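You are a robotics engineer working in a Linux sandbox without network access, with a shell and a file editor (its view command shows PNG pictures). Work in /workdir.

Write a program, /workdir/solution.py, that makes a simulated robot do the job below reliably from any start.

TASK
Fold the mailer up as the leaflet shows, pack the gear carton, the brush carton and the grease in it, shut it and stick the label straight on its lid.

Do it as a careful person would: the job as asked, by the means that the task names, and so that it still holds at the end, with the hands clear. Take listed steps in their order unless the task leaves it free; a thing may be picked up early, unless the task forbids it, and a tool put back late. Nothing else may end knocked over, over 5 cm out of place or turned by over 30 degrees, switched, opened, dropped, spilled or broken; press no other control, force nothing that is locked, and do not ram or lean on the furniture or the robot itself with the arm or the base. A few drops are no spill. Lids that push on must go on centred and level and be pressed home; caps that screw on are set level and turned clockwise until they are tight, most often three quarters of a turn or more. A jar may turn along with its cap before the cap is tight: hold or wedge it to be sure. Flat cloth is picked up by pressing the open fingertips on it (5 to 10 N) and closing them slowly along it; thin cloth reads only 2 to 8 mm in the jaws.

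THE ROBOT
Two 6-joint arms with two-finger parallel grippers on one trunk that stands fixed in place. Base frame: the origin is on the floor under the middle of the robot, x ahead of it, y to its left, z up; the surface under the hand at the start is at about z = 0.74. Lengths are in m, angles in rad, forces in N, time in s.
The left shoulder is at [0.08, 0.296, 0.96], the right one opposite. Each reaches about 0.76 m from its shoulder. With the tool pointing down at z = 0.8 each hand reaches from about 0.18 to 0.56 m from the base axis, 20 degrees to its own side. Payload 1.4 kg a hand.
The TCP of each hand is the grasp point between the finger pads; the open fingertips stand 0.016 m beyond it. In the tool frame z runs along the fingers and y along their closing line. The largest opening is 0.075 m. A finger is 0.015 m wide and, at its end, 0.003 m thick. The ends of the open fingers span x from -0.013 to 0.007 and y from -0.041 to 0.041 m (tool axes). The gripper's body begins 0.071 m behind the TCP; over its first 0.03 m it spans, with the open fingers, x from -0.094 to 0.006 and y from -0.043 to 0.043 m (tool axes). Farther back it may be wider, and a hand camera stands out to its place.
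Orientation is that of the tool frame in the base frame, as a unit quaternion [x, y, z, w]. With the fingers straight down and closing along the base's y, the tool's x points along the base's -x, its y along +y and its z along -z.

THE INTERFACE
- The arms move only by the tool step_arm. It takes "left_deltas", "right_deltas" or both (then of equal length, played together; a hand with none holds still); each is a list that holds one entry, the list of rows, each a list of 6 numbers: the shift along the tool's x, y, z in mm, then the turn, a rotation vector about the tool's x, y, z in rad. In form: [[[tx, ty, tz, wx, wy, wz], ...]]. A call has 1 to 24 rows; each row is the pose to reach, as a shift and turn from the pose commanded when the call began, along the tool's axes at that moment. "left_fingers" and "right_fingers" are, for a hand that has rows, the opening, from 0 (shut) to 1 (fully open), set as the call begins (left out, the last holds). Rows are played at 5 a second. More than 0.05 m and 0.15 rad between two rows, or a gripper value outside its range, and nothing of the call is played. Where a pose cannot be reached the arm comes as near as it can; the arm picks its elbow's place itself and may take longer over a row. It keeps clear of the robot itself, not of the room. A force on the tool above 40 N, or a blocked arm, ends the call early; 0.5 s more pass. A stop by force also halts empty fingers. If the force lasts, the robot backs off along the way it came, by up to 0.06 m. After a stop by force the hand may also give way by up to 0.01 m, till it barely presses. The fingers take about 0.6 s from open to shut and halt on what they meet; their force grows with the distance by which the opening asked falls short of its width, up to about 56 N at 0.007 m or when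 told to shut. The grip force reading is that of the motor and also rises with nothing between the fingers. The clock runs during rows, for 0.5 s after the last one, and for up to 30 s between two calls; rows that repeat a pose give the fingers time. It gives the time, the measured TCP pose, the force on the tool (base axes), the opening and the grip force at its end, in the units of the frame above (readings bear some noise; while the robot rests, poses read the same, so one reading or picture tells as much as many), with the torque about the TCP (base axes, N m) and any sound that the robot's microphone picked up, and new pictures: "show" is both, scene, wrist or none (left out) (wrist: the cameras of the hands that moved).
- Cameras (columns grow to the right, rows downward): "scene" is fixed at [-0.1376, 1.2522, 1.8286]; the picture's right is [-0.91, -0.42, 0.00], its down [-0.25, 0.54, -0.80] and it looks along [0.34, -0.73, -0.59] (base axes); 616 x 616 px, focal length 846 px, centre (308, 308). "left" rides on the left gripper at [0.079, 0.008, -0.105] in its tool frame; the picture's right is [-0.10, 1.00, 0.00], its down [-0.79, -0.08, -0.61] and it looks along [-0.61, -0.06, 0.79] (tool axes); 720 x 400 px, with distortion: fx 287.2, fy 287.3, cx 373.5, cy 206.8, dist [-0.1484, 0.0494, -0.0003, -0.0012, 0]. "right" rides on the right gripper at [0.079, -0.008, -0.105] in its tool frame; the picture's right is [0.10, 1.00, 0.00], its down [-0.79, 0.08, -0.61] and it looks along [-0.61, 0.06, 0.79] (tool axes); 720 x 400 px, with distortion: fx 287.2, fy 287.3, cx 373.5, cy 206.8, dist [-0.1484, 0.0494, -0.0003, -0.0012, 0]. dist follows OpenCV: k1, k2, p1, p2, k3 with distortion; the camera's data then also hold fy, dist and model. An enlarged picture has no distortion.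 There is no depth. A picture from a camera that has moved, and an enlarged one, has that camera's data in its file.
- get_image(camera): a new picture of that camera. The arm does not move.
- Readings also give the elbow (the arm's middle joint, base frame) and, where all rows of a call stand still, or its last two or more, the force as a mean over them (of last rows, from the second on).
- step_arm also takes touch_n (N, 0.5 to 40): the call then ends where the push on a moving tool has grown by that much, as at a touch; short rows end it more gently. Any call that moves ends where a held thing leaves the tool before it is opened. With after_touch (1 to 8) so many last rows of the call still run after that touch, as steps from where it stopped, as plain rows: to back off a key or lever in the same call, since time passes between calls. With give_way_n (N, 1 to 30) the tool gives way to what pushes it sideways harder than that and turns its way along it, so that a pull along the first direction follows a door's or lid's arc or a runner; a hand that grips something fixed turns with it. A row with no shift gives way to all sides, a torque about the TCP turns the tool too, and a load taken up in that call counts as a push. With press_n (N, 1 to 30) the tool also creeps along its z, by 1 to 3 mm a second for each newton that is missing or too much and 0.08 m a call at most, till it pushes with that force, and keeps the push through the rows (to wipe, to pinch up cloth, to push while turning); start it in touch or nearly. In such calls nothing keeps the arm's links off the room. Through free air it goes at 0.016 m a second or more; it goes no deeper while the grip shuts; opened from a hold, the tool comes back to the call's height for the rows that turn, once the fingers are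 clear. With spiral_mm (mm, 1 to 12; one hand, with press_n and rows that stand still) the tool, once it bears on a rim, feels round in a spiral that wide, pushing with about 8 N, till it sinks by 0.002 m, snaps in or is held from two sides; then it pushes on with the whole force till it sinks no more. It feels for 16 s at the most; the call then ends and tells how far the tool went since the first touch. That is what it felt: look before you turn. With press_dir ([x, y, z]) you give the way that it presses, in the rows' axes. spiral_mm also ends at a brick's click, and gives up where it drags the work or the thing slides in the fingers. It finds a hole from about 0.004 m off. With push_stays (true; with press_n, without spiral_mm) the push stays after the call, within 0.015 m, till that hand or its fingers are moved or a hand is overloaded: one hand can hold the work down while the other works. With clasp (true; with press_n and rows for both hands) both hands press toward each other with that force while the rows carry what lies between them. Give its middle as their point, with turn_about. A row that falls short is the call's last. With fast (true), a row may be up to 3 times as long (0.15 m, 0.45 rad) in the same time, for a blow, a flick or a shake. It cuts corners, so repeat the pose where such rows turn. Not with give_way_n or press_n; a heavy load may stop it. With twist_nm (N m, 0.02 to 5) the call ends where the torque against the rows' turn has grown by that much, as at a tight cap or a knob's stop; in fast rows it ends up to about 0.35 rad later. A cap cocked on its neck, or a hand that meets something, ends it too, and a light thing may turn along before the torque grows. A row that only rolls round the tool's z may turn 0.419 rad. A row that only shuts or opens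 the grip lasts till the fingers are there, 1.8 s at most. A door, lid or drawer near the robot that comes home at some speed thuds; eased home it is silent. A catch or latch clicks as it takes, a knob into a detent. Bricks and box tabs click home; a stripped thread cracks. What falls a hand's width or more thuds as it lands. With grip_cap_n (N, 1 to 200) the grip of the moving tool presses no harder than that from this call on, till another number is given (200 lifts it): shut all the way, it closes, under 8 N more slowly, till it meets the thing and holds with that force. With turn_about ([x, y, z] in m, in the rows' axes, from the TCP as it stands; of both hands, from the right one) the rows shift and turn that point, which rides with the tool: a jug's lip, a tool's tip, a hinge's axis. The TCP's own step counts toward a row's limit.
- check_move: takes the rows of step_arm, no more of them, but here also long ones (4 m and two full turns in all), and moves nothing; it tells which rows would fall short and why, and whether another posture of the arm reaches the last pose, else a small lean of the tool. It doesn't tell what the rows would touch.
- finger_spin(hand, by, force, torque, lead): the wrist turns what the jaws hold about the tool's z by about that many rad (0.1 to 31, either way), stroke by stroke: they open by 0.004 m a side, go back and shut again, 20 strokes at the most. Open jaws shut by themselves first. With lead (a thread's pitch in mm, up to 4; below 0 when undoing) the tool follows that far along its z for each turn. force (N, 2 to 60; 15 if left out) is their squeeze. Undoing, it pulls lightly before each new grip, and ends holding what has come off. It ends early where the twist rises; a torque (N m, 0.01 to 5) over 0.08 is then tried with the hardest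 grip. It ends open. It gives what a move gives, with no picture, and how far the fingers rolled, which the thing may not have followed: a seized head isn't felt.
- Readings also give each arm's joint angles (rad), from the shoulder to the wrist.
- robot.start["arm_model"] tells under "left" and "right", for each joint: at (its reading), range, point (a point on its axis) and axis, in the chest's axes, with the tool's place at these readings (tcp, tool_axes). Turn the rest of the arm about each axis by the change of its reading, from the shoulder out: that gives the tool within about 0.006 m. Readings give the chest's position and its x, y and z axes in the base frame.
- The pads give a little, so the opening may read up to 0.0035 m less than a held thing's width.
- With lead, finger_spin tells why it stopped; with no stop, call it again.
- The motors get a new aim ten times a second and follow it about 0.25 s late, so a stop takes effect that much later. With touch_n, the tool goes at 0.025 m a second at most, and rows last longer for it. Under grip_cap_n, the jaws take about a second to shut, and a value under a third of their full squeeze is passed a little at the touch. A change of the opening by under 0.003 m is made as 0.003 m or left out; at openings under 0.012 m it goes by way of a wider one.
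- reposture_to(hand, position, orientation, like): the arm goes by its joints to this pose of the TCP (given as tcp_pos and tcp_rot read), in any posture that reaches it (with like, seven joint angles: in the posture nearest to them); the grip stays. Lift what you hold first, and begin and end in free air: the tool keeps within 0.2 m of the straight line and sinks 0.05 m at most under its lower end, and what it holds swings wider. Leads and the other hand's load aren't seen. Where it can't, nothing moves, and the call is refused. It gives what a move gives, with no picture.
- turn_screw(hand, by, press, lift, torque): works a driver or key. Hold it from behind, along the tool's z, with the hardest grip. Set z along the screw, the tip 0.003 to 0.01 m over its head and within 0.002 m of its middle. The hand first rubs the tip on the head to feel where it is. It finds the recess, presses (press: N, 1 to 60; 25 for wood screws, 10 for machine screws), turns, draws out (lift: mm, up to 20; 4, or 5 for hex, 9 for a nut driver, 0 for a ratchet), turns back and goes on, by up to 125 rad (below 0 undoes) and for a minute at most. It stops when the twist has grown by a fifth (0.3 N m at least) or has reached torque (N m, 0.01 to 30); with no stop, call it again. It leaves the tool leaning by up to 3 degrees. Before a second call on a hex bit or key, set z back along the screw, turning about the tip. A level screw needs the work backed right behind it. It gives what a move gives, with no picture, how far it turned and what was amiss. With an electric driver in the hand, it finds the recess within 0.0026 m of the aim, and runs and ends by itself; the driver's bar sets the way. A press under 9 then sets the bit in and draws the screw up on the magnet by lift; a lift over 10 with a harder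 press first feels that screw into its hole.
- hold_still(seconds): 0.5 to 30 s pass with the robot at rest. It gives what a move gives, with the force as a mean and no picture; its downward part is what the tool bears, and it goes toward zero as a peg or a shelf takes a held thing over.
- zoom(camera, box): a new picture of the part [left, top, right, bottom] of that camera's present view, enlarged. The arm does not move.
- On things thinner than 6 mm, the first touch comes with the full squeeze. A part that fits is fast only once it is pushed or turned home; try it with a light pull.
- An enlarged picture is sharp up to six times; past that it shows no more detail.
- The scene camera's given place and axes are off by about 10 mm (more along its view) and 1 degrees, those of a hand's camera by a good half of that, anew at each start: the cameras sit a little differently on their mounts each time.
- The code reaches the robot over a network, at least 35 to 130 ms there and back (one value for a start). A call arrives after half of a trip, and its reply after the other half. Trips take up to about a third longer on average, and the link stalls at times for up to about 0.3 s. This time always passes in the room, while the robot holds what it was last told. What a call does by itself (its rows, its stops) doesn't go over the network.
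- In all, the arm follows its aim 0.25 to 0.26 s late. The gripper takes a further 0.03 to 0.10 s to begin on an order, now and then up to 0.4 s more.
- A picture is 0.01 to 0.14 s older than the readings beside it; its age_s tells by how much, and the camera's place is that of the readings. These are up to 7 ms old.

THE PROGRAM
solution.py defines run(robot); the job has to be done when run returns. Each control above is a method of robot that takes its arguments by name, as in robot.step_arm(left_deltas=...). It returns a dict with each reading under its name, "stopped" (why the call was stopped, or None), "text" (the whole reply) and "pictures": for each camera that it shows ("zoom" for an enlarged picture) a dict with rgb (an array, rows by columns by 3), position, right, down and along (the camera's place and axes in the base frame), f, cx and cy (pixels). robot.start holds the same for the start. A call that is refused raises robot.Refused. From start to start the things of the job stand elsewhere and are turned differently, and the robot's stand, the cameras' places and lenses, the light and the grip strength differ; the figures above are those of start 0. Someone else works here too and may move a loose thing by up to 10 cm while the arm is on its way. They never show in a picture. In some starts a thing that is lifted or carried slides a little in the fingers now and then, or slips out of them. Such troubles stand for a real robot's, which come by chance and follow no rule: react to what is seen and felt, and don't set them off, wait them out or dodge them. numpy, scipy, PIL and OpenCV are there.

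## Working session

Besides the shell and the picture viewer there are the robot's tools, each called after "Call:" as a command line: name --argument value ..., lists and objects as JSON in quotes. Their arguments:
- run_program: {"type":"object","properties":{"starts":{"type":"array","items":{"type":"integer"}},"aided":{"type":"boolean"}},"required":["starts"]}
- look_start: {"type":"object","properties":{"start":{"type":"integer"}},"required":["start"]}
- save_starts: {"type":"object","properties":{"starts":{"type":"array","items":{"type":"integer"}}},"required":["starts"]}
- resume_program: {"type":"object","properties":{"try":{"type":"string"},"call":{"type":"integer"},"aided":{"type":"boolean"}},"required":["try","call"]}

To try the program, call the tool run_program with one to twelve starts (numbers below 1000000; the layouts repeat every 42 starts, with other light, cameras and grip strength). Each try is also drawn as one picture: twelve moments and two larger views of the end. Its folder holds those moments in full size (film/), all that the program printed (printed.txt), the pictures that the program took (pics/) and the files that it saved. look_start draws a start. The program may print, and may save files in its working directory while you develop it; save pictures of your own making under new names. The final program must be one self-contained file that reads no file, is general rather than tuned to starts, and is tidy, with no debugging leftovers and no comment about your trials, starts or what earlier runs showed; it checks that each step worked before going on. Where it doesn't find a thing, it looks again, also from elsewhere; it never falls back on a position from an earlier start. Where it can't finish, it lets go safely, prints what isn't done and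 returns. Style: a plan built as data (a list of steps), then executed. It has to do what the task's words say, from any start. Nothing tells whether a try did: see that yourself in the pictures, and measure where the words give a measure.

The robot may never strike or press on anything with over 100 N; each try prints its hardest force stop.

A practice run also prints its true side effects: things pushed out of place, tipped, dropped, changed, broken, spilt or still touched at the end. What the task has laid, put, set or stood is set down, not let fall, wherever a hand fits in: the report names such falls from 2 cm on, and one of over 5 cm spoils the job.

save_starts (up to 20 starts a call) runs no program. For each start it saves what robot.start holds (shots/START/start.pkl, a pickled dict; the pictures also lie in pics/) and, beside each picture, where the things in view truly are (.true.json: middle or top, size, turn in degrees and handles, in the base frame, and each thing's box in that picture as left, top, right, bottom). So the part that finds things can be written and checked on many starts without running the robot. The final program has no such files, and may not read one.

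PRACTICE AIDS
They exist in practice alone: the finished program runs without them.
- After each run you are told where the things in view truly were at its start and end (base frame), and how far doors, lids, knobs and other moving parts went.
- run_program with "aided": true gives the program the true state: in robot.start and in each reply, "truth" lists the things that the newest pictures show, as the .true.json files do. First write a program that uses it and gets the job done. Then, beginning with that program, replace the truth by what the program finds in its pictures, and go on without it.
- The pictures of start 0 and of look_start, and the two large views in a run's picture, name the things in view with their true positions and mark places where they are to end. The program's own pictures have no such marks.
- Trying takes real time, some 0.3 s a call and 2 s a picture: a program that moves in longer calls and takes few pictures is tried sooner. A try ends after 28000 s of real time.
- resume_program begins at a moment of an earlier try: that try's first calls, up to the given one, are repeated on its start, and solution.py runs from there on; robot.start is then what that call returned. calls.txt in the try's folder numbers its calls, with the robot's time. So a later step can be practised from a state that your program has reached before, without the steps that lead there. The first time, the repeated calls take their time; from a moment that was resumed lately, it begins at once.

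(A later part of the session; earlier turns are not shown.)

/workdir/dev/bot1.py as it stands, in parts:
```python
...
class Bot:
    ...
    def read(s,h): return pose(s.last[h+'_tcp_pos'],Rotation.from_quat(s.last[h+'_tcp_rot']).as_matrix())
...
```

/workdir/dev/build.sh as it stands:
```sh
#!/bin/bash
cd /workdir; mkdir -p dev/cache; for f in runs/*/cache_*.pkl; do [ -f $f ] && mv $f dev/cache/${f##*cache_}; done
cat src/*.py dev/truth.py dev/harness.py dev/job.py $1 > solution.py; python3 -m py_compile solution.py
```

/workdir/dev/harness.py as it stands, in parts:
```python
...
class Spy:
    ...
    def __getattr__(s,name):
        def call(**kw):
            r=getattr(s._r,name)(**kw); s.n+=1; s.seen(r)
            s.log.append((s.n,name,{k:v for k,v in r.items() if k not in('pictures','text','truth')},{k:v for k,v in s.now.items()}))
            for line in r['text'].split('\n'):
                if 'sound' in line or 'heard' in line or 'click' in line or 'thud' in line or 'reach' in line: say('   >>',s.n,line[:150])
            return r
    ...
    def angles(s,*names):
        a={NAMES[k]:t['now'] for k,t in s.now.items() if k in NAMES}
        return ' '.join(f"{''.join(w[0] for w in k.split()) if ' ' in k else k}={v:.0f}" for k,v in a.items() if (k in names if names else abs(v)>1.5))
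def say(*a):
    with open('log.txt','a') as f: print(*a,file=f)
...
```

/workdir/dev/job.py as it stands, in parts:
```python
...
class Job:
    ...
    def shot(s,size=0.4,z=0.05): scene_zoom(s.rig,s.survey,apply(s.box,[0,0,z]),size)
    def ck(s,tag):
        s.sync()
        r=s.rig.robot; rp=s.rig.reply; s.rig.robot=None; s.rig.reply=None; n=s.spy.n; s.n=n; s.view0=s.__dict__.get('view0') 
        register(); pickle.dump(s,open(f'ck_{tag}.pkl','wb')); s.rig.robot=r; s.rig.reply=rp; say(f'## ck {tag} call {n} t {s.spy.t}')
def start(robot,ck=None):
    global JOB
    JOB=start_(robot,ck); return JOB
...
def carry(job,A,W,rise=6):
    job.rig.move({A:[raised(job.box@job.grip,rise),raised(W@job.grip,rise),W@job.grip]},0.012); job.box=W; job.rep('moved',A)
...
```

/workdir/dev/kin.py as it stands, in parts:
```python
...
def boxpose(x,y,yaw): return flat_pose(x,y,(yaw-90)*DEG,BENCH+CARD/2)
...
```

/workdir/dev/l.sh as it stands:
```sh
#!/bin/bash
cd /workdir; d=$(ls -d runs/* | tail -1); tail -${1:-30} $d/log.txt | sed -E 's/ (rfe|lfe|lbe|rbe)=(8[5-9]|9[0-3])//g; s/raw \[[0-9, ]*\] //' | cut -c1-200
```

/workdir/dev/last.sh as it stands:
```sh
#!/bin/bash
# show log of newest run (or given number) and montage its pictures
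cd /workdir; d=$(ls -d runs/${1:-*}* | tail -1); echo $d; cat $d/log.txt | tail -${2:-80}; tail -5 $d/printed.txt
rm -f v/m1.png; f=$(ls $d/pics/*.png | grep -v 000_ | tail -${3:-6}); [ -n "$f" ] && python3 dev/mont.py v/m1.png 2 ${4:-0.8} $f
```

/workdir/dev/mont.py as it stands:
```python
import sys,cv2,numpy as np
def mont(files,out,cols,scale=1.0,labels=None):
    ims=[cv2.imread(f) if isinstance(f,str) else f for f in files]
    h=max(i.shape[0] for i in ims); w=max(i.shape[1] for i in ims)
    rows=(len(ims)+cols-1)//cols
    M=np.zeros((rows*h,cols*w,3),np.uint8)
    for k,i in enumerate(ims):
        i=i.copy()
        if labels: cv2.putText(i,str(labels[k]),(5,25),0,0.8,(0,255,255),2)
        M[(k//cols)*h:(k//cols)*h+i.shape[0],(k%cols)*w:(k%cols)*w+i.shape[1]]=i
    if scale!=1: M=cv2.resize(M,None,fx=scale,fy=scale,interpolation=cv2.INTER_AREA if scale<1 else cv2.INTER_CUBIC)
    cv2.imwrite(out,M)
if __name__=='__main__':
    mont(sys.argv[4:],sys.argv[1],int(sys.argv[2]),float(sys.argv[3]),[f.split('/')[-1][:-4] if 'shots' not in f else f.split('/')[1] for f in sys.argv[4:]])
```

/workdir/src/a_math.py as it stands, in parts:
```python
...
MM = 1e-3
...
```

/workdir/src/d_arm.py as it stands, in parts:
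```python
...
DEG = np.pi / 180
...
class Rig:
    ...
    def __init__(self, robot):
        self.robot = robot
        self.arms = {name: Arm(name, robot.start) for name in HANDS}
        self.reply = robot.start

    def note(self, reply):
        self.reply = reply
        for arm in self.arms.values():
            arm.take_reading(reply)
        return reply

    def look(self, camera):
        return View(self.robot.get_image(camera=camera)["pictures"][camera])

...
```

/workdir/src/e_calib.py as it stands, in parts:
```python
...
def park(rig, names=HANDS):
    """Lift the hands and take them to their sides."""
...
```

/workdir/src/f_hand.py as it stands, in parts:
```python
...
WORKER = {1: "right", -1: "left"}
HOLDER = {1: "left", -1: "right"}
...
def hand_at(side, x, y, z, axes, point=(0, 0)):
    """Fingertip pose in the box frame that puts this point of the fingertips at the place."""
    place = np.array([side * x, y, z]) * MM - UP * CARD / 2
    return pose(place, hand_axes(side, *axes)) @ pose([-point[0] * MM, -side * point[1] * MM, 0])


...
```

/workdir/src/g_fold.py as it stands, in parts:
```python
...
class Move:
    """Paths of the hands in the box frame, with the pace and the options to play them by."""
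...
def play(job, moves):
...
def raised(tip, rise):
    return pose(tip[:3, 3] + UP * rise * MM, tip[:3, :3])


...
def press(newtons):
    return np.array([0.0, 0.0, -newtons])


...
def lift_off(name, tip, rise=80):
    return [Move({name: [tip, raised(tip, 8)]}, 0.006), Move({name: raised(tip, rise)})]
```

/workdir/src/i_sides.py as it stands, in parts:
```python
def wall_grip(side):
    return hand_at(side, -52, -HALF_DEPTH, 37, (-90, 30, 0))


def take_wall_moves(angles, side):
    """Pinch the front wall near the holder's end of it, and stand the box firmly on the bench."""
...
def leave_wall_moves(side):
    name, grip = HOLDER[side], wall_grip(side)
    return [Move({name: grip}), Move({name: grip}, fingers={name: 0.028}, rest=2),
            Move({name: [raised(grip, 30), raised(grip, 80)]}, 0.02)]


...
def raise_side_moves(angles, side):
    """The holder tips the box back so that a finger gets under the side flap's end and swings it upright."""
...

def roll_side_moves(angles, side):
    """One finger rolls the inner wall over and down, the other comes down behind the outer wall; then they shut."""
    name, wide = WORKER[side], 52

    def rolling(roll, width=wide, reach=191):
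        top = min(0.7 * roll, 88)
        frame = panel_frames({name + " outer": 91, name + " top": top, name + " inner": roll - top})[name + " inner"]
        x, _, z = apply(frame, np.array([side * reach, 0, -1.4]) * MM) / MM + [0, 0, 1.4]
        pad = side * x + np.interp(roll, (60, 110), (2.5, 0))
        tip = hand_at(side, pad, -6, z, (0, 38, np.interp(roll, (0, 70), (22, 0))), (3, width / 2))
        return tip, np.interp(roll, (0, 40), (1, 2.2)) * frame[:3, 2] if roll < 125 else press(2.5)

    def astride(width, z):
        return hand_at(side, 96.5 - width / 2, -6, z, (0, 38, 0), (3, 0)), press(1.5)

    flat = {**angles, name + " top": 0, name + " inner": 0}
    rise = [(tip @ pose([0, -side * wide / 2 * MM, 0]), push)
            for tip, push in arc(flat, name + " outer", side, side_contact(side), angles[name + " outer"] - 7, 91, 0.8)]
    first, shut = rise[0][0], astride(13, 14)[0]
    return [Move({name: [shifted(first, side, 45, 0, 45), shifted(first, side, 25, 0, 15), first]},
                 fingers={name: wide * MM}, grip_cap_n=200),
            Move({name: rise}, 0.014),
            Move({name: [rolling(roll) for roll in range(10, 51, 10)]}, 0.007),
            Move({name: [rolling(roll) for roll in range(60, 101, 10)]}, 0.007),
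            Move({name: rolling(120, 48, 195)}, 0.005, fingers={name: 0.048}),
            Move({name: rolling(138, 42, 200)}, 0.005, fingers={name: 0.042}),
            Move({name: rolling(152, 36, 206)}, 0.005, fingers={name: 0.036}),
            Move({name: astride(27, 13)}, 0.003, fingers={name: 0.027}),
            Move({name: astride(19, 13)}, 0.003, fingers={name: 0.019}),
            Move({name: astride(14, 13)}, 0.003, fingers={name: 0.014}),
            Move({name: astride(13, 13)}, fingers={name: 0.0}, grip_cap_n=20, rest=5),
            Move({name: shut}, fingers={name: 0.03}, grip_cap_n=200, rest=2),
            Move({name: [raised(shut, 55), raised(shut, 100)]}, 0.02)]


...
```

```bash
cd /workdir && python3 - <<'EOF'
s=open('dev/harness.py').read()
s=s.replace("            for line in r['text'].split('\\n'):","            if r.get('stopped'): say('   !!',s.n,r['stopped'][:60])\n            for line in r['text'].split('\\n'):")
open('dev/harness.py','w').write(s)
EOF
cat > dev/e1.py <<'EOF'

def run(robot):
    job=start(robot,'/workdir/runs/049_start25/ck_rolled.pkl'); rig=job.rig; s=-1; W=WORKER[s]
    old=rig.note
    def note(r):
        old(r); a=rig.arms[W]; b=rig.arms[HOLDER[s]]
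        say('   n',job.spy.n,r['t'],'L',((a.q_command-a.q)/DEG).round(2),(a.read[:3,3]*1e3).round(1),np.round(r['left_force'],1),'R',((b.q_command-b.q)/DEG).round(2),np.round(r['right_force'],1)); 
        if r['stopped']: say([k for k in r],r['text'][:700])
        return r
    rig.note=note
    def astride(width,z,f=1.5): return hand_at(s,96.5-width/2,-6,z,(0,38,0),(3,0)),press(f)
    def step(w,z,f=1.5,**k): play(job,[Move({W:astride(max(w,12),z,f)},0.003,fingers={W:w*MM},**k)])
    step(27,20); step(19,20); step(14,20)
    step(0,20,2,grip_cap_n=20,rest=4); step(0,20,12)
    play(job,[Move({W:astride(12,20,6)},0.003,fingers={W:0.012},grip_cap_n=200,rest=3)])
    step(12,20); step(20,20); step(30,80,0); step(30,100,0)
EOF
dev/build.sh dev/e1.py
```

```text
(no output)
```

Call:
resume_program --try "runs/049_start25" --call 117 --aided true

```text
start 25: the program ran to its end; ended at 309 s after 14 calls; force stops 0; side effects: sp box front is still touched; picture: runs/050_start25/film.png
truly, at the start (base frame, m): mailer middle [0.378, 0.029, 0.741], turned -98.0 degrees; gear carton middle [0.332, 0.429, 0.75], turned 99.0 degrees; mailer inside top [0.382, 0.028, 0.743], turned -98.0 degrees; brush carton middle [0.478, 0.304, 0.749], turned 145.0 degrees; grease middle [0.57, 0.261, 0.75], turned 3.0 degrees; label middle [0.486, -0.283, 0.815], turned -114.0 degrees; label feeder middle [0.525, -0.3, 0.777], turned -114.0 degrees; mailer right inner wall middle [0.351, -0.156, 0.741], turned to 0.0 degrees (shut 90.0, open 0.0); mailer right wall top middle [0.356, -0.124, 0.741], turned to 0.0 degrees (shut 90.0, open 0.0); mailer right outer wall middle [0.361, -0.092, 0.741], turned to -0.0 degrees (shut 90.0, open 0.0); mailer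 right front ear middle [0.278, -0.072, 0.741], turned to -0.0 degrees (shut 90.0, open 0.0); mailer right back ear middle [0.445, -0.097, 0.741], turned to 0.0 degrees (shut 90.0, open 0.0); mailer left inner wall middle [0.405, 0.214, 0.741], turned to 0.0 degrees (shut 90.0, open 0.0); mailer right lid wing middle [0.532, -0.098, 0.741], turned to 0.0 degrees (shut 90.0, open 0.0)
truly, at the end (base frame, m): mailer middle [0.429, 0.031, 0.742], turned -88.0 degrees; gear carton middle [0.332, 0.429, 0.75], turned 99.0 degrees; mailer inside top [0.433, 0.031, 0.743], turned -88.0 degrees; brush carton middle [0.478, 0.304, 0.749], turned 145.0 degrees; grease middle [0.57, 0.261, 0.75], turned 3.0 degrees; label middle [0.486, -0.283, 0.815], turned -114.0 degrees; mailer right front ear middle [0.4, -0.06, 0.77], turned to 90.6 degrees (shut 90.0, open 0.0); mailer left wall top middle [0.426, 0.121, 0.8], turned to 80.2 degrees (shut 90.0, open 0.0); mailer front wall middle [0.372, 0.029, 0.77], turned to 88.6 degrees (shut 90.0, open 0.0); mailer left lid wing middle [0.484, 0.136, 0.855], turned to 1.4 degrees (shut 90.0, open 0.0); mailer left inner wall middle [0.426, 0.117, 0.772], turned to 99.0 degrees (shut 90.0, open 0.0); mailer left outer wall middle [0.426, 0.124, 0.771], turned to 89.6 degrees (shut 90.0, open 0.0); mailer left front ear middle [0.394, 0.12, 0.77], turned to 89.5 degrees (shut 90.0, open 0.0); mailer left back ear middle [0.459, 0.122, 0.77], turned to 89.5 degrees (shut 90.0, open 0.0); mailer right back ear middle [0.465, -0.06, 0.77], turned to 85.6 degrees (shut 90.0, open 0.0); mailer right outer wall middle [0.434, -0.092, 0.742], turned to 0.4 degrees (shut 90.0, open 0.0)
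truly, parts that move: mailer right inner wall turns from 90 (shut) to 0 (open) degrees: 0 at the start, 0 to 0.3 on the way, 0.3 at the end; mailer right wall top turns from 90 (shut) to 0 (open) degrees: 0 at the start, -0.3 to 0 on the way, -0.3 at the end; mailer right outer wall turns from 90 (shut) to 0 (open) degrees: -0 at the start, -0 to 0.4 on the way, 0.4 at the end; mailer right front ear turns from 90 (shut) to 0 (open) degrees: -0 at the start, -0 to 90.6 on the way, 90.6 at the end; mailer right back ear turns from 90 (shut) to 0 (open) degrees: 0 at the start, 0 to 85.6 on the way, 85.6 at the end; mailer left inner wall turns from 90 (shut) to 0 (open) degrees: 0 at the start, 0 to 109.6 on the way, 99 at the end; mailer right lid wing turns from 90 (shut) to 0 (open) degrees: 0 at the start, 0 to 0.3 on the way, 0.3 at the end; mailer front wall turns from 90 (shut) to 0 (open) degrees: 89 at the start, 88.6 to 89 on the way, 88.6 at the end
```

```bash
cd /workdir && cat runs/050*/log.txt | sed -E 's/ (rfe|lfe|lbe|rbe)=(8[5-9]|9[0-3])//g; s/raw \[[0-9, ]*\] //; s/ +/ /g' | cut -c1-900
```

```text
 n 118 287.0 L [ 0.02 0. 0.58 1.81 -0.56 -0.29] [414.5 105.9 779.8] [-0.8 -0.8 -0.7] R [ 0.31 2.14 1.33 2.17 1.5 -0.47] [-0.2 -0.8 7. ]
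. L [-82 0 22] m [-1 -3 -1] F [-0.3 -1.3 -0.1] w 26.2 2 | box [0 -1 0] 0 0 li=58 lo=90 lt=99 front=89 back=86
 !! 119 stopped in row 3 (left hand): the held thing left the tool; 
 n 119 288.5 L [ 0.21 0.27 0.79 1.23 -0.1 -0.98] [415.3 109. 781.7] [ 0.2 0.4 -0.7] R [ 0.41 2.12 1.36 2.51 1.79 -0.73] [ 0.4 0.9 -0.4]
['stopped', 'text', 't', 'left_tcp_pos', 'left_tcp_rot', 'left_force', 'left_torque', 'left_gripper_width', 'left_gripper_force', 'left_joint angles', 'left_elbow', 'right_tcp_pos', 'right_tcp_rot', 'right_force', 'right_torque', 'right_gripper_width', 'right_gripper_force', 'right_joint angles', 'right_elbow', "left joints allow a turn about the tool's z of", 'chest position', 'chest axes', 'stopped in row 3 (left hand)', 'truth', 'pictures'] t: 288.5
left_tcp_pos: [0.4153, 0.109, 0.7817]
left_tcp_rot: [-0.024, 0.942, -0.033, 0.333]
left_force: [0.2, 0.4, -0.7]
left_torque: [-0.06, -0.05, -0.03]
left_gripper_width: 0.0186
left_gripper_force: 4.2
left_joint angles: [0.564, 0.463, 0.0, 2.25, -0.192, 1.873, 0.518]
left_elbow: [0.1758, 0.2259, 1.1959]
right_tcp_pos: [0.3811, -0.0402, 0.7855]
right_tcp_rot: [0.703, -0.671, -0.189, -0.144]
right_force: [0.4, 0.9, -0.4]
right_torque: [0.06, -0.02, 0.0]
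right_gripper_width: 0.0027
right_gripper_force: 53.8
right_joint angles: [0.592, 0.642, 0.0, 1.784, 0.499, 1.14, -0.979]
right_elbow: [0.208, -0.1999, 1.171]
left joints allow a turn about the tool's z of: [2.618, -1.571]
chest position:
 n 120 289.9 L [-0.04 0.53 0.57 1.56 -0.22 -0.95] [413.2 108.3 780.5] [-2.2 3.5 1.3] R [ 0.27 2.2 1.4 1.93 0.86 -0.63] [2.8 1. 7.8]
 n 121 290.7 L [-0.03 0.53 0.59 1.52 -0.21 -0.94] [413.3 108.3 780.6] [0.3 1.4 1.9] R [ 0.36 2.15 1.45 1.86 1.1 -0.55] [0.9 0. 7.8]
. L [-85 -2 23] m [-2 -2 -1] F [-0.2 -0.4 -1.3] w 18.6 5 | box [0 0 0] 0 0 li=84 lo=89 lt=82 front=89
 !! 122 stopped in row 2 (left hand): the held thing left the tool; 
 n 122 292.4 L [-0.05 0.38 0.37 1.29 -0.38 -0.79] [412.9 112.5 780.8] [-1.2 -0.2 0.7] R [ 0.39 2.27 1.42 2.4 1.43 -1.02] [ 0.5 0.5 -0.5]
['stopped', 'text', 't', 'left_tcp_pos', 'left_tcp_rot', 'left_force', 'left_torque', 'left_gripper_width', 'left_gripper_force', 'left_joint angles', 'left_elbow', 'right_tcp_pos', 'right_tcp_rot', 'right_force', 'right_torque', 'right_gripper_width', 'right_gripper_force', 'right_joint angles', 'right_elbow', "left joints allow a turn about the tool's z of", 'chest position', 'chest axes', 'stopped in row 2 (left hand)', 'truth', 'pictures'] t: 292.4
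left_tcp_pos: [0.4129, 0.1125, 0.7808]
left_tcp_rot: [-0.021, 0.942, -0.029, 0.333]
left_force: [-1.2, -0.2, 0.7]
left_torque: [-0.08, -0.06, 0.03]
left_gripper_width: 0.0138
left_gripper_force: 0.3
left_joint angles: [0.564, 0.456, 0.0, 2.265, -0.199, 1.878, 0.51]
left_elbow: [0.175, 0.227, 1.1969]
right_tcp_pos: [0.3818, -0.0392, 0.7862]
right_tcp_rot: [0.703, -0.67, -0.19, -0.144]
right_force: [0.5, 0.5, -0.5]
right_torque: [0.04, -0.06, -0.03]
right_gripper_width: 0.0027
right_gripper_force: 54.1
right_joint angles: [0.592, 0.646, 0.0, 1.777, 0.504, 1.138, -0.981]
right_elbow: [0.208, -0.1999, 1.171]
left joints allow a turn about the tool's z of: [2.618, -1.571]
chest position:
 n 123 293.8 L [ 0.2 0.56 -0.19 1.12 0.38 -0.28] [408.9 113.3 777.1] [ 1.1 -2.1 2.3] R [ 0.33 2.01 1.63 1.99 0.83 -0.07] [2.5 1.2 9.7]
 n 124 294.6 L [ 0.02 0.4 -0.23 1.29 0.34 -0.21] [408.3 112.4 776.2] [-0.3 0.9 2. ] R [0.39 1.97 1.69 1.88 1.09 0.06] [0.6 1.4 8.7]
. L [-89 -7 19] m [-1 3 3] F [-0.6 -0.6 0. ] w 13.8 1 | box [-1 0 1] 0 0 li=106 lo=90 lt=70 front=89
 n 125 296.2 L [-0.07 0.26 0.44 0.98 0.02 -0.44] [408.6 114.7 775.7] [-0.1 -1. 2.8] R [0.35 2.08 1.49 2.13 0.99 0. ] [1. 1.1 8.2]
. L [-91 -7 18] m [0 3 4] F [-0.5 -0.6 -0.2] w 8.6 33 | box [-1 0 1] 0 0 lo=90 li=110 lt=70 front=89
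 n 126 297.8 L [-0.1 2.89 2.46 7.39 -1.43 -0.61] [405.7 115.1 773. ] [ 1.4 -2.4 8.8] R [0.33 2. 1.67 1.9 0.96 0.1 ] [1.3 0.9 8.6]
. L [-90 -8 17] m [0 4 5] F [-0.7 -0.8 -9.9] w 8.6 32 | box [-1 0 1] 0 0 lo=90 li=110 lt=70 front=89
 n 127 299.6 L [-0.03 1.03 0.82 2.63 1. -0.66] [399.1 115.1 768.8] [ 2.4 -1.5 2.2] R [0.32 2. 1.65 1.9 0.98 0.17] [1.2 0.6 7.6]
. L [-91 -16 11] m [0 13 10] F [-1.5 -0.1 -2.6] w 11.9 0 | box [-1 -1 1] 1 0 lo=90 li=100 lt=80 front=89
 >> 128 heard: click, click
 n 128 300.9 L [-0.14 -0.17 -0.18 -0.06 1.3 -0.38] [400.5 115.2 769.9] [ 0.2 0.2 -0.9] R [0.32 2. 1.65 1.9 0.98 0.17] [0.4 0.5 7.9]
. L [-92 -16 12] m [1 12 10] F [-1.2 -0.2 1.8] w 11.9 0 | box [-1 -1 1] 1 0 lo=90 li=100 lt=80 front=89
 n 129 302.1 L [ 0.25 0.26 -0.8 0.22 0.71 0.3 ] [401.4 115.2 770.8] [-1.6 0. 0.7] R [0.32 2. 1.65 1.9 0.98 0.17] [1. 0. 8.1]
. L [-92 -14 13] m [6 11 9] F [-0.3 -0.2 0.8] w 19.7 0 | box [-1 -1 1] 1 0 lo=90 li=99 lt=80 front=89
 n 130 307.1 L [-0.02 -0.21 -0.25 -0.11 0.27 -0.11] [411.1 104.6 839.3] [-0.9 0.1 -0.3] R [0.32 2. 1.66 1.86 1. 0.34] [1. 0.3 8.3]
. L [-81 -5 81] m [0 2 1] F [-0. 0.3 -0.1] w 29.7 0 | box [-1 -1 1] 1 0 lt=80 li=99 front=89 lo=90
 n 131 309.3 L [ 0.1 -0.29 -0.38 0.06 0.4 -0.02] [411.6 105.8 858.4] [ 0.3 0. -1.4] R [0.32 2. 1.66 1.86 1. 0.34] [1.3 0.4 7.6]
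. L [-82 -5 100] m [1 1 2] F [-0.2 -0.2 0.6] w 29.7 0 | box [-1 -1 1] 1 0 lt=80 front=89 li=99 lo=90
```

```bash
cd /workdir && python3 - <<'EOF'
s=open('src/i_sides.py').read()
a=s.index('    def astride(width, z):'); b=s.index('    flat = {**angles')
s=s[:a]+s[b:]
s=s.replace("first, shut = rise[0][0], astride(13, 14)[0]","first = rise[0][0]")
a=s.index('            Move({name: astride(27, 13)}'); 
s=s[:a]+'''            Move({name: (astride(side, 27), press(1))}, 0.003, fingers={name: 0.027}),
            Move({name: (astride(side, 19), press(1))}, 0.003, fingers={name: 0.019})]


def seat_moves(side):
    """Squeeze the rolled wall, bear down on it and ease the grip: the tabs pass over their slots and drop in."""
    name, grip = WORKER[side], astride(side, 12)
    return [Move({name: astride(side, 14)}, 0.003, fingers={name: 0.014}),
            Move({name: (grip, press(2))}, fingers={name: 0.0}, grip_cap_n=20, rest=4),
            Move({name: (grip, press(12))}),
            Move({name: (grip, press(6))}, 0.003, fingers={name: 0.012}, grip_cap_n=200, rest=3),
            Move({name: grip}, dwell=1)]


def leave_side_moves(side):
    name, grip = WORKER[side], astride(side, 12)
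    return [Move({name: grip}, fingers={name: 0.028}, rest=2), Move({name: [raised(grip, 50), raised(grip, 95)]}, 0.02)]
'''
s=s.replace("def roll_side_moves(",'''def astride(side, width):
    return hand_at(side, 96.5 - width / 2, -6, 20, (0, 38, 0), (3, 0))


def roll_side_moves(''')
open('src/i_sides.py','w').write(s)
s=open('src/d_arm.py').read()
s=s.replace("        self.reply = robot.start\n","        self.reply, self.clicks = robot.start, 0\n")
s=s.replace("        self.reply = reply\n","        self.reply = reply\n        self.clicks += reply[\"text\"].count(\"click\")\n")
open('src/d_arm.py','w').write(s)
EOF
cat > dev/e1.py <<'EOF'

def ready(job,s): play(job,[Move({WORKER[s]:hand_at(s,190,-40,140,(0,30,15))})])
def reseat(job,s):
    H=HOLDER[s]; play(job,[Move({H:(wall_grip(s),press(8))})])
def run(robot):
    job=start(robot,'/workdir/runs/049_start25/ck_rolled.pkl'); rig=job.rig; rig.clicks=0
    for s in (-1,1):
        H,W=HOLDER[s],WORKER[s]
        if s==1:
            play(job,take_wall_moves(job.angles,s)); job.grip=wall_grip(s); carry(job,H,boxpose(0.43,0.10,-3),1); reseat(job,s); job.look(); job.ck('taken')
            play(job,raise_side_moves(job.angles,s)); job.look(); job.angles.update({'right outer':47,'right top':0,'right inner':0})
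        play(job,roll_side_moves(job.angles,s)[0 if s==1 else 7:]); job.angles.update({W+' outer':90,W+' top':85,W+' inner':95})
        for k in range(3):
            play(job,seat_moves(s))
            if rig.clicks>=(2 if s<0 else 4) or 'DRY' in globals(): break
        play(job,leave_side_moves(s)); ready(job,s)
        play(job,leave_wall_moves(s)); ready(job,-s)
    park(rig); job.look(); job.shot(0.3); job.ck('sides')
EOF
dev/build.sh dev/e1.py && python3 dev/dry.py 25 1 | grep -E 'feeder|carton|grease|joint|body|arms|dry|Fail|wing|lid'
```

```text
. L:front=-1 L:left top=9 L:left inner=9 L:tuck=-1 L:lid=8
. L:lid=8 L:tuck=-1 L:front=-1 R:right inner=-0
dry ok: calls 49 pics 1 t 91
```

Call:
resume_program --try "runs/049_start25" --call 117 --aided true

```text
start 25: the program ran to its end; ended at 414 s after 72 calls; force stops 0; side effects: none; picture: runs/051_start25/film.png
truly, at the start (base frame, m): mailer middle [0.378, 0.029, 0.741], turned -98.0 degrees; gear carton middle [0.332, 0.429, 0.75], turned 99.0 degrees; mailer inside top [0.382, 0.028, 0.743], turned -98.0 degrees; brush carton middle [0.478, 0.304, 0.749], turned 145.0 degrees; grease middle [0.57, 0.261, 0.75], turned 3.0 degrees; label middle [0.486, -0.283, 0.815], turned -114.0 degrees; label feeder middle [0.525, -0.3, 0.777], turned -114.0 degrees; mailer right inner wall middle [0.351, -0.156, 0.741], turned to 0.0 degrees (shut 90.0, open 0.0); mailer right wall top middle [0.356, -0.124, 0.741], turned to 0.0 degrees (shut 90.0, open 0.0); mailer right outer wall middle [0.361, -0.092, 0.741], turned to -0.0 degrees (shut 90.0, open 0.0); mailer right front ear middle [0.278, -0.072, 0.741], turned to -0.0 degrees (shut 90.0, open 0.0); mailer right back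 ear middle [0.445, -0.097, 0.741], turned to 0.0 degrees (shut 90.0, open 0.0); mailer left inner wall middle [0.405, 0.214, 0.741], turned to 0.0 degrees (shut 90.0, open 0.0); mailer right lid wing middle [0.532, -0.098, 0.741], turned to 0.0 degrees (shut 90.0, open 0.0)
truly, at the end (base frame, m): mailer middle [0.429, 0.096, 0.741], turned -92.0 degrees; gear carton middle [0.332, 0.429, 0.75], turned 99.0 degrees; mailer inside top [0.433, 0.096, 0.743], turned -92.0 degrees; brush carton middle [0.478, 0.304, 0.749], turned 145.0 degrees; grease middle [0.57, 0.261, 0.75], turned 3.0 degrees; label middle [0.486, -0.283, 0.815], turned -114.0 degrees; mailer left wall top middle [0.432, 0.186, 0.8], turned to 80.4 degrees (shut 90.0, open 0.0); mailer left front ear middle [0.4, 0.187, 0.769], turned to 89.5 degrees (shut 90.0, open 0.0); mailer left lid wing middle [0.489, 0.197, 0.855], turned to 1.3 degrees (shut 90.0, open 0.0); mailer left outer wall middle [0.432, 0.189, 0.771], turned to 89.6 degrees (shut 90.0, open 0.0); mailer left inner wall middle [0.432, 0.182, 0.772], turned to 98.8 degrees (shut 90.0, open 0.0); label feeder middle [0.525, -0.3, 0.777], turned -114.0 degrees; mailer left back ear middle [0.464, 0.185, 0.769], turned to 89.5 degrees (shut 90.0, open 0.0); mailer front wall middle [0.372, 0.098, 0.77], turned to 89.4 degrees (shut 90.0, open 0.0); mailer tuck flap middle [0.486, 0.094, 0.935], turned to -0.0 degrees (shut 90.0, open 0.0); mailer lid middle [0.486, 0.094, 0.854], turned to 0.7 degrees (shut 90.0, open 0.0)
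truly, parts that move: mailer right inner wall turns from 90 (shut) to 0 (open) degrees: 0 at the start, 0 to 99.6 on the way, 96.6 at the end; mailer right wall top turns from 90 (shut) to 0 (open) degrees: 0 at the start, -0.3 to 98.9 on the way, 82.7 at the end; mailer right outer wall turns from 90 (shut) to 0 (open) degrees: -0 at the start, -0 to 90.4 on the way, 89.6 at the end; mailer right front ear turns from 90 (shut) to 0 (open) degrees: -0 at the start, -0 to 90.6 on the way, 89.5 at the end; mailer right back ear turns from 90 (shut) to 0 (open) degrees: 0 at the start, 0 to 90 on the way, 89.5 at the end; mailer left inner wall turns from 90 (shut) to 0 (open) degrees: 0 at the start, 0 to 110.7 on the way, 98.8 at the end; mailer right lid wing turns from 90 (shut) to 0 (open) degrees: 0 at the start, 0 to 0.3 on the way, 0.2 at the end; mailer left outer wall turns from 90 (shut) to 0 (open) degrees: 90.4 at the start, 89.6 to 90.4 on the way, 89.6 at the end
```

```bash
cd /workdir && dev/l.sh 70 | sed -E 's/ (lo|front|back)=(8[5-9]|9[01])//g' | cut -c1-150; dev/last.sh "" 1 2 0.8 >/dev/null
```

```text
. L [-82 -1 23] m [-1 -3 -1] F [-0.3 -0.9 -0.1] w 26.2 2 | box [0 -1 0] 1 0 li=58 lt=99
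   !! 119 stopped in row 3 (left hand): the held thing left the tool; 
. L [-88 -9 18] m [1 5 4] F [0.2 0.2 -0.4] w 19.2 0 | box [-1 -1 1] 0 0 li=108 lt=70
. L [-90 -7 20] m [1 3 2] F [0.3 0.5 0. ] w 14.0 0 | box [-1 0 1] 1 0 li=108 lt=70
. L [-92 -7 19] m [1 3 3] F [0.1 0.2 -1.6] w 8.6 33 | box [-1 0 1] 0 0 li=111 lt=69
. L [-90 -7 18] m [0 4 4] F [-0.3 -0.4 -10.9] w 8.6 33 | box [-1 0 1] 0 0 li=111 lt=69
. L [-91 -14 11] m [1 11 11] F [-1.5 -1.6 -1. ] w 11.9 0 | box [-1 -1 1] 1 0 li=109 lt=69
. L [-90 -7 18] m [0 3 3] F [-0.6 -0.5 1.7] w 11.6 0 | box [-1 -1 1] 0 0 li=109 lt=69
. L [-88 -4 21] m [-2 0 1] F [-0.2 -0.2 0.8] w 14.6 0 | box [-1 -1 1] 0 0 li=109 lt=69
. L [-91 -4 20] m [1 1 1] F [-0.2 -0.6 -0.9] w 8.6 34 | box [-1 -1 1] 1 0 li=110 lt=70
. L [-91 -5 19] m [1 1 3] F [-0.7 -1.2 -9.8] w 8.6 34 | box [-1 -1 1] 0 0 li=110 lt=70
. L [-91 -16 13] m [1 12 9] F [-1.3 0.3 -3.6] w 11.9 1 | box [-2 -1 1] 1 0 li=109 lt=70
. L [-91 -9 20] m [1 5 2] F [-0.4 0.9 -0.7] w 11.6 0 | box [-2 -1 1] 1 0 li=109 lt=70
. L [-89 -5 23] m [0 1 -2] F [0.2 1.4 -2. ] w 14.6 0 | box [-2 -1 1] 0 0 li=109 lt=70
. L [-92 -5 23] m [1 1 -1] F [0.2 0.5 -3.1] w 8.9 25 | box [-2 -1 1] 0 0 li=109 lt=71
. L [-91 -6 22] m [1 2 0] F [-0. 0.5 -12.9] w 8.9 26 | box [-2 -1 1] 0 0 li=109 lt=71
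   >> 137 heard: click, click
. L [-93 -16 12] m [2 13 9] F [-0.8 0.4 -3.9] w 11.9 1 | box [-2 -1 1] 0 0 li=100 lt=80
. L [-92 -8 18] m [1 4 4] F [-0.2 0.3 0.8] w 11.9 1 | box [-2 -1 1] 0 0 li=99 lt=80
. L [-91 -6 19] m [0 3 3] F [-0.3 -0.2 1.3] w 27.8 0 | box [-2 -1 1] 0 0 li=99 lt=80
. L [-90 -4 116] m [0 0 1] F [-0.3 0.1 0.3] w 27.8 0 | box [-2 -1 1] 0 0 lt=80 li=99
. L [-190 -43 140] m [0 3 0] F [-0.1 0.3 -0.6] w 27.8 0 | box [-2 -1 1] 0 0
. R [53 -56 38] m [-1 -1 -1] F [-0.6 0.1 -0.7] w 2.7 54 | box [1 0 1] 1 0
. R [53 -56 37] m [-1 -1 0] F [-0.6 -0. -0.5] w 27.5 0 | box [1 0 1] 0 0
. R [53 -58 115] m [-1 2 2] F [-0.5 0.1 0.3] w 27.5 0 | box [1 0 1] 0 0 lt=80
. R [192 -41 141] m [-2 1 -1] F [-1. 0.6 -1.2] w 27.5 0 | box [0 0 1] 0 0 lt=80 li=99
. L [-53 -59 67] m [1 2 0] F [-0.1 0.1 0.1] w 31.9 0 | box [0 0 1] 0 0 lt=80 li=99
. L [-52 -59 35] m [0 2 2] F [-0.5 -0. 1. ] w 31.9 0 | box [0 0 1] 0 0 lt=80 li=99
. L [-52 -57 36] m [0 1 1] F [-0.3 0. 0.5] w 2.7 54 | box [1 0 0] 1 0 lt=80 li=99
. L [-52 -57 35] m [0 0 2] F [-0.6 -0.2 -6.9] w 2.7 54 | box [1 0 0] 0 0 lt=80 li=99
moved L [-50 -59 36] m [-2 2 1] F [-0.6 -0.1 1.1] w 2.7 54 | box [4 -3 0] 1 0 lt=80 li=99
. L [-51 -59 35] m [-1 2 2] F [-0.6 -0.1 -6.7] w 2.7 54 | box [3 -3 0] 0 0 lt=80 li=99
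## ck taken call 153 t 346.1
. R [238 -32 56] m [-4 6 1] F [-4. 1.8 -3.4] w 0.0 42 | box [0 0 0] 0 0 lt=80 li=99
. L [-51 -33 80] m [-1 2 0] F [-0.3 0.2 0.5] w 2.7 54 | box [3 4 0] 24 24 lt=80 li=99
. R [202 -29 7] m [-4 3 0] F [-3.6 1.3 -2.4] w 0.0 42 | box [2 5 0] 24 24 lt=80 li=99
. L [-54 -53 38] m [2 -4 1] F [0. -0.6 0.8] w 2.7 54 R [207 -13 11] m [-2 3 1] F [-2.8 1.4 -1. ] w 0.0 41 | box [-4 6 2] 2 1 lt=80 li=99 ro=8
. L [-55 -54 35] m [3 -3 2] F [0.1 -0.4 -7.2] w 2.7 54 | box [-4 5 2] 1 1 lt=80 li=99 ro=7
. R [90 -10 98] m [-3 0 0] F [-1.5 0. -0.8] w 0.0 42 | box [-4 5 2] 1 0 lt=80 li=99 ro=87
. R [201 -10 114] m [0 -1 0] F [-0.7 0.1 0.5] w 0.0 42 | box [-4 5 2] 1 0 lt=80 li=99
. R [201 -13 46] m [-2 3 0] F [-2.6 1.5 -1.8] w 52.1 0 | box [0 0 0] 1 0 lt=80 li=99 ro=46
. R [121 -11 89] m [0 1 0] F [-2. 0.8 -1.4] w 52.1 0 | box [0 0 0] 1 0 ri=2 rt=3 lt=80 li=99 ro=88
. R [93 -10 84] m [-1 6 2] F [-1.7 1.2 -2.7] w 52.1 0 | box [0 0 0] 0 0 ri=13 rt=39 lt=80 li=99 ro=90
. R [85 -8 54] m [-6 4 4] F [0.1 -0.2 -1.4] w 52.1 0 | box [0 0 0] 0 0 rt=96 ri=10 ro=90 lt=80 li=99
. R [80 -4 44] m [-2 0 0] F [0.8 -0.5 -2. ] w 48.3 1 | box [0 0 0] 0 0 rt=98 ri=23 ro=89 lt=80 li=99
. R [75 -3 33] m [3 0 -2] F [0.4 -0.5 -2.6] w 42.4 0 | box [0 0 0] 0 0 ri=34 rt=98 ro=89 lt=80 li=99
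. R [79 -3 20] m [1 0 0] F [0.3 -0.9 -1.9] w 36.7 0 | box [0 0 0] 0 0 ri=50 ro=90 rt=99 lt=80 li=99
. R [82 -4 18] m [1 0 4] F [0.6 -1.3 1. ] w 27.0 1 | box [0 0 0] 1 0 ri=59 ro=90 rt=99 lt=80 li=99
   !! 171 stopped in row 3 (right hand): the held thing left the tool;
   >> 171 heard: click, click
. R [89 -7 19] m [-2 4 3] F [0.1 -0. -0.4] w 19.2 0 | box [2 -2 -2] 1 1 ri=99 ro=90 rt=80 lt=80 li=99
. R [90 -6 20] m [-1 2 2] F [0.1 -0. 0.6] w 14.3 0 | box [2 -2 -2] 1 1 ri=99 ro=90 rt=80 lt=80 li=99
. R [91 -6 19] m [-1 2 3] F [0.2 -0.2 -1.2] w 8.9 34 | box [2 -2 -2] 1 0 ri=100 ro=90 rt=81 lt=80 li=99
. R [91 -6 20] m [0 3 2] F [0.3 0.1 -11.7] w 8.9 34 | box [2 -2 -2] 0 0 ri=100 ro=90 rt=81 lt=80 li=99
. R [91 -13 7] m [-1 9 15] F [1.1 -0.9 -1.1] w 11.9 1 | box [2 -2 -2] 1 0 ro=90 ri=97 rt=82 lt=80 li=99
. R [91 -5 19] m [0 2 3] F [0.2 0.4 0.6] w 11.9 0 | box [2 -2 -2] 1 0 ri=97 ro=90 rt=83 lt=80 li=99
. R [91 -5 20] m [0 1 2] F [0.2 0.4 0.5] w 27.8 0 | box [2 -2 -2] 1 0 ri=97 ro=90 rt=83 lt=80 li=99
. R [89 -4 115] m [2 0 2] F [0.3 0.1 0.6] w 27.8 0 | box [2 -2 -2] 1 0 lt=80 li=99 rt=83 ri=97 ro=90
. R [191 -37 139] m [-1 -3 1] F [0.1 -0.2 0.6] w 27.8 0 | box [2 -2 -2] 1 0 lt=80 li=99
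. L [-54 -58 36] m [2 1 1] F [0.2 -0.3 0.9] w 2.7 54 | box [1 -2 -1] 1 0 lt=80 li=99
. L [-54 -58 36] m [2 1 1] F [0.2 -0.3 0.8] w 27.5 0 | box [1 -2 -1] 0 0 lt=80 li=99
. L [-55 -58 114] m [3 1 3] F [0.3 -0.1 1.1] w 27.5 0 | box [1 -2 -1] 0 0 lt=80 li=99
. L [-190 -43 139] m [0 3 1] F [0.4 0.3 0.2] w 27.5 0 | box [1 -2 -1] 0 0 rt=83 lt=80 ro=90 ri=97 li=99
## ck sides call 189 t 413.6
```

```bash
cd /workdir && cat > dev/e1.py <<'EOF'

def run(robot):
    job=start(robot,'/workdir/runs/048_start25/ck_left.pkl'); rig=job.rig; rig.clicks=0; s=-1; W='left'
    job.spy.angles=lambda: ' '.join(f"{k[12:15]}{t['now']}" for k,t in job.spy.now.items() if k in('mailer left wall top','mailer left inner wall','mailer left outer wall'))
    top=hand_at(s,84,0,62,(90,2,-12))
    play(job,[Move({W:raised(top,45)},fingers={W:0}),Move({W:[raised(top,8),top]},0.006)])
    for f in (5,9,13,16,19,22,25,28):
        play(job,[Move({W:(top,press(f))},0.006,firm=True,rest=3)])
        if rig.clicks: break
    play(job,lift_off(W,top,45))
EOF
dev/build.sh dev/e1.py && python3 dev/dry.py 25 1 | grep -E 'feeder|carton|grease|joint|body|arms|dry|Fail|wing|lid'
```

```text
dry ok: calls 12 pics 0 t 23
```

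Call:
resume_program --try "runs/048_start25" --call 139 --aided true

```text
start 25: the program ran to its end; ended at 349 s after 12 calls; force stops 0; side effects: none; picture: runs/052_start25/film.png
truly, at the start (base frame, m): mailer middle [0.378, 0.029, 0.741], turned -98.0 degrees; gear carton middle [0.332, 0.429, 0.75], turned 99.0 degrees; mailer inside top [0.382, 0.028, 0.743], turned -98.0 degrees; brush carton middle [0.478, 0.304, 0.749], turned 145.0 degrees; grease middle [0.57, 0.261, 0.75], turned 3.0 degrees; label middle [0.486, -0.283, 0.815], turned -114.0 degrees; label feeder middle [0.525, -0.3, 0.777], turned -114.0 degrees; mailer right inner wall middle [0.351, -0.156, 0.741], turned to 0.0 degrees (shut 90.0, open 0.0); mailer right wall top middle [0.356, -0.124, 0.741], turned to 0.0 degrees (shut 90.0, open 0.0); mailer right outer wall middle [0.361, -0.092, 0.741], turned to -0.0 degrees (shut 90.0, open 0.0); mailer right front ear middle [0.278, -0.072, 0.741], turned to -0.0 degrees (shut 90.0, open 0.0); mailer right back ear middle [0.445, -0.097, 0.741], turned to 0.0 degrees (shut 90.0, open 0.0); mailer left inner wall middle [0.405, 0.214, 0.741], turned to 0.0 degrees (shut 90.0, open 0.0); mailer right lid wing middle [0.532, -0.098, 0.741], turned to 0.0 degrees (shut 90.0, open 0.0)
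truly, at the end (base frame, m): mailer middle [0.431, 0.029, 0.741], turned -88.0 degrees; gear carton middle [0.332, 0.429, 0.75], turned 99.0 degrees; mailer inside top [0.435, 0.029, 0.743], turned -88.0 degrees; brush carton middle [0.478, 0.304, 0.749], turned 145.0 degrees; grease middle [0.57, 0.261, 0.75], turned 3.0 degrees; label middle [0.486, -0.283, 0.815], turned -114.0 degrees; mailer left wall top middle [0.429, 0.119, 0.801], turned to 70.0 degrees (shut 90.0, open 0.0); mailer left lid wing middle [0.492, 0.134, 0.855], turned to 1.4 degrees (shut 90.0, open 0.0); mailer left inner wall middle [0.429, 0.115, 0.773], turned to 107.6 degrees (shut 90.0, open 0.0); mailer left outer wall middle [0.429, 0.122, 0.771], turned to 89.7 degrees (shut 90.0, open 0.0); mailer left front ear middle [0.396, 0.118, 0.77], turned to 89.5 degrees (shut 90.0, open 0.0); mailer left back ear middle [0.463, 0.12, 0.771], turned to 89.5 degrees (shut 90.0, open 0.0); mailer lid middle [0.495, 0.03, 0.854], turned to 1.1 degrees (shut 90.0, open 0.0); mailer tuck flap middle [0.5, 0.031, 0.934], turned to -0.0 degrees (shut 90.0, open 0.0); mailer front wall middle [0.374, 0.027, 0.77], turned to 88.7 degrees (shut 90.0, open 0.0); mailer back wall middle [0.49, 0.03, 0.771], turned to 85.5 degrees (shut 90.0, open 0.0)
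truly, parts that move: mailer right inner wall turns from 90 (shut) to 0 (open) degrees: 0 at the start, 0 to 0.3 on the way, 0.3 at the end; mailer right wall top turns from 90 (shut) to 0 (open) degrees: 0 at the start, -0.3 to 0 on the way, -0.3 at the end; mailer right outer wall turns from 90 (shut) to 0 (open) degrees: -0 at the start, -0 to 0.4 on the way, 0.3 at the end; mailer right front ear turns from 90 (shut) to 0 (open) degrees: -0 at the start, -0 to 90.6 on the way, 90.6 at the end; mailer right back ear turns from 90 (shut) to 0 (open) degrees: 0 at the start, 0 to 85.6 on the way, 85.6 at the end; mailer left inner wall turns from 90 (shut) to 0 (open) degrees: 0 at the start, 0 to 109.7 on the way, 107.6 at the end; mailer right lid wing turns from 90 (shut) to 0 (open) degrees: 0 at the start, 0 to 0.3 on the way, 0.3 at the end; mailer front wall turns from 90 (shut) to 0 (open) degrees: 89 at the start, 88.4 to 89.4 on the way, 88.7 at the end
```

```bash
cd /workdir && dev/l.sh 70 | cut -c1-150
```

```text
. L [-84 -1 105] m [0 1 2] F [0. -0.1 0.7] w 0.0 42 | box [0 0 0] 0 0 wal69.8 inn108.4 out89.8
. L [-84 -2 62] m [0 2 0] F [0. 0.3 -0.3] w 0.0 42 | box [0 0 0] 0 0 wal69.8 inn108.4 out89.8
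. L [-84 -2 62] m [0 2 0] F [-0. 0.1 -5. ] w 0.0 41 | box [0 0 0] 0 0 wal69.8 inn108.3 out89.8
. L [-84 -2 61] m [0 2 1] F [-0. 0.1 -9. ] w 0.0 41 | box [0 0 0] 0 0 wal70.0 inn108.1 out89.8
. L [-84 -2 61] m [0 2 1] F [0. -0. -12.9] w 0.0 42 | box [0 0 0] 0 0 wal70.1 inn107.9 out89.8
. L [-84 -2 60] m [0 2 2] F [0.1 -0.2 -15.8] w 0.0 42 | box [0 0 0] 0 0 wal70.2 inn107.8 out89.7
. L [-85 -2 60] m [1 2 2] F [0.1 -0.3 -18.8] w 0.0 42 | box [0 0 0] 0 0 wal70.3 inn107.6 out89.7
. L [-86 -4 59] m [2 4 3] F [0.2 -0.4 -21.5] w 0.0 41 | box [0 0 0] 0 0 wal70.4 inn107.5 out89.7
. L [-86 -4 58] m [2 4 4] F [0.1 -0.6 -24.3] w 0.0 42 | box [0 0 0] 0 0 wal70.5 inn107.3 out89.7
. L [-87 -5 55] m [3 5 7] F [-0. -1.5 -25.5] w 0.0 42 | box [0 0 0] 0 0 wal70.5 inn107.2 out89.7
. L [-84 -1 69] m [0 1 2] F [0.5 0.3 -0.4] w 0.0 42 | box [0 0 0] 0 0 wal70.0 inn107.6 out89.7
. L [-85 -2 106] m [1 2 1] F [0.4 0.1 0. ] w 0.0 42 | box [0 0 0] 0 0 wal70.0 inn107.6 out89.7
```

```bash
cd /workdir && cat > dev/e1.py <<'EOF'

def run(robot):
    job=start(robot,'/workdir/runs/048_start25/ck_left.pkl'); rig=job.rig; rig.clicks=0; s=-1; W='left'
    job.spy.angles=lambda: ' '.join(f"{k[12:15]}{t['now']}" for k,t in job.spy.now.items() if k in('mailer left wall top','mailer left inner wall','mailer left outer wall'))
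    g=astride(s,12)
    play(job,[Move({W:raised(g,70)},fingers={W:0.028}),Move({W:g},0.01)])
    for w in (14,11.5,11,10.5,10,9.5,9,8.5,8,7.5):
        play(job,[Move({W:g},fingers={W:w*MM},rest=5)])
        if rig.clicks: break
    play(job,leave_side_moves(s))
EOF
dev/build.sh dev/e1.py && python3 dev/dry.py 25 1 | grep -E 'feeder|carton|grease|joint|body|arms|dry|Fail|wing|lid'
```

```text
dry ok: calls 14 pics 0 t 24
```

Call:
resume_program --try "runs/048_start25" --call 139 --aided true

```text
start 25: the program ran to its end; ended at 352 s after 16 calls; force stops 0; side effects: none; picture: runs/053_start25/film.png
truly, at the start (base frame, m): mailer middle [0.378, 0.029, 0.741], turned -98.0 degrees; gear carton middle [0.332, 0.429, 0.75], turned 99.0 degrees; mailer inside top [0.382, 0.028, 0.743], turned -98.0 degrees; brush carton middle [0.478, 0.304, 0.749], turned 145.0 degrees; grease middle [0.57, 0.261, 0.75], turned 3.0 degrees; label middle [0.486, -0.283, 0.815], turned -114.0 degrees; label feeder middle [0.525, -0.3, 0.777], turned -114.0 degrees; mailer right inner wall middle [0.351, -0.156, 0.741], turned to 0.0 degrees (shut 90.0, open 0.0); mailer right wall top middle [0.356, -0.124, 0.741], turned to 0.0 degrees (shut 90.0, open 0.0); mailer right outer wall middle [0.361, -0.092, 0.741], turned to -0.0 degrees (shut 90.0, open 0.0); mailer right front ear middle [0.278, -0.072, 0.741], turned to -0.0 degrees (shut 90.0, open 0.0); mailer right back ear middle [0.445, -0.097, 0.741], turned to 0.0 degrees (shut 90.0, open 0.0); mailer left inner wall middle [0.405, 0.214, 0.741], turned to 0.0 degrees (shut 90.0, open 0.0); mailer right lid wing middle [0.532, -0.098, 0.741], turned to 0.0 degrees (shut 90.0, open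 0.0)
truly, at the end (base frame, m): mailer middle [0.432, 0.029, 0.741], turned -89.0 degrees; gear carton middle [0.332, 0.429, 0.75], turned 99.0 degrees; mailer inside top [0.436, 0.029, 0.743], turned -89.0 degrees; brush carton middle [0.478, 0.304, 0.749], turned 145.0 degrees; grease middle [0.57, 0.261, 0.75], turned 3.0 degrees; label middle [0.486, -0.283, 0.815], turned -114.0 degrees; mailer left wall top middle [0.43, 0.119, 0.8], turned to 78.5 degrees (shut 90.0, open 0.0); mailer left lid wing middle [0.494, 0.134, 0.855], turned to 1.4 degrees (shut 90.0, open 0.0); mailer left inner wall middle [0.43, 0.116, 0.772], turned to 100.7 degrees (shut 90.0, open 0.0); mailer left outer wall middle [0.43, 0.123, 0.771], turned to 89.6 degrees (shut 90.0, open 0.0); mailer left front ear middle [0.397, 0.119, 0.77], turned to 89.5 degrees (shut 90.0, open 0.0); mailer left back ear middle [0.464, 0.12, 0.771], turned to 89.5 degrees (shut 90.0, open 0.0); mailer lid middle [0.497, 0.03, 0.854], turned to 1.1 degrees (shut 90.0, open 0.0); mailer tuck flap middle [0.502, 0.031, 0.934], turned to -0.0 degrees (shut 90.0, open 0.0); mailer front wall middle [0.374, 0.028, 0.77], turned to 86.9 degrees (shut 90.0, open 0.0); mailer right lid wing middle [0.499, -0.073, 0.855], turned to 0.3 degrees (shut 90.0, open 0.0)
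truly, parts that move: mailer right inner wall turns from 90 (shut) to 0 (open) degrees: 0 at the start, 0 to 0.3 on the way, 0.3 at the end; mailer right wall top turns from 90 (shut) to 0 (open) degrees: 0 at the start, -0.3 to 0 on the way, -0.3 at the end; mailer right outer wall turns from 90 (shut) to 0 (open) degrees: -0 at the start, -0 to 0.3 on the way, 0.3 at the end; mailer right front ear turns from 90 (shut) to 0 (open) degrees: -0 at the start, -0 to 90.6 on the way, 90.6 at the end; mailer right back ear turns from 90 (shut) to 0 (open) degrees: 0 at the start, 0 to 0 on the way, 0 at the end; mailer left inner wall turns from 90 (shut) to 0 (open) degrees: 0 at the start, 0 to 108.9 on the way, 100.7 at the end; mailer right lid wing turns from 90 (shut) to 0 (open) degrees: 0 at the start, 0 to 0.3 on the way, 0.3 at the end; mailer left wall top turns from 90 (shut) to 0 (open) degrees: 69.8 at the start, 69.5 to 78.6 on the way, 78.5 at the end
```

```bash
cd /workdir && dev/l.sh 70 | cut -c1-150
```

```text
. L [-90 -7 89] m [0 3 3] F [-0.4 -0.4 1.1] w 28.1 0 | box [0 0 0] 0 0 wal69.8 inn108.4 out89.8
. L [-93 -8 20] m [2 4 1] F [0.2 0.8 -0.9] w 28.1 0 | box [0 0 0] 0 0 out89.8 inn108.4 wal69.8
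. L [-91 -7 21] m [1 4 1] F [-0.2 0.1 -0.4] w 14.0 0 | box [-1 0 0] 0 0 out89.8 inn108.6 wal69.6
. L [-92 -7 20] m [1 4 2] F [-0.2 -0. 0.1] w 11.1 0 | box [-2 -1 0] 0 0 inn108.7 out89.8 wal69.5
. L [-92 -7 20] m [1 4 2] F [-0.2 -0. 0.1] w 11.1 1 | box [-2 -1 0] 0 0 inn108.6 out89.8 wal69.5
. L [-92 -7 20] m [1 4 2] F [-0.2 -0. 0.1] w 11.1 0 | box [-2 -1 0] 0 0 inn108.6 out89.8 wal69.5
. L [-92 -7 20] m [1 4 1] F [-0.1 0.1 -0.2] w 10.3 4 | box [-2 -1 -1] 0 0 inn108.8 out89.8 wal69.5
. L [-92 -7 20] m [1 4 1] F [-0.1 0.1 -0.2] w 10.3 4 | box [-2 -1 -1] 0 0 inn108.9 out89.8 wal69.5
   !! 148 stopped in row 2 (left hand): the held thing left the tool; 
. L [-91 -4 22] m [0 0 0] F [0.1 0.5 -0.5] w 8.9 24 | box [0 0 -1] 1 0 inn101.8 out89.7 wal78.6
. L [-91 -4 22] m [0 0 0] F [0.1 0.5 -0.5] w 8.9 25 | box [0 0 -1] 1 0 inn101.8 out89.7 wal78.6
. L [-91 -4 22] m [0 0 0] F [0.1 0.5 -0.5] w 8.9 25 | box [0 0 -1] 1 0 inn101.8 out89.7 wal78.6
. L [-91 -4 22] m [0 0 0] F [0.1 0.5 -0.5] w 8.9 25 | box [0 0 -1] 0 0 inn101.8 out89.7 wal78.6
. L [-91 -3 22] m [0 0 0] F [0.1 0.4 -0.4] w 27.8 0 | box [0 0 -1] 0 0 inn100.7 out89.6 wal78.5
. L [-90 -4 117] m [0 0 0] F [-0. 0.1 0. ] w 27.8 0 | box [0 0 0] 0 0 wal78.5 inn100.7 out89.6
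```

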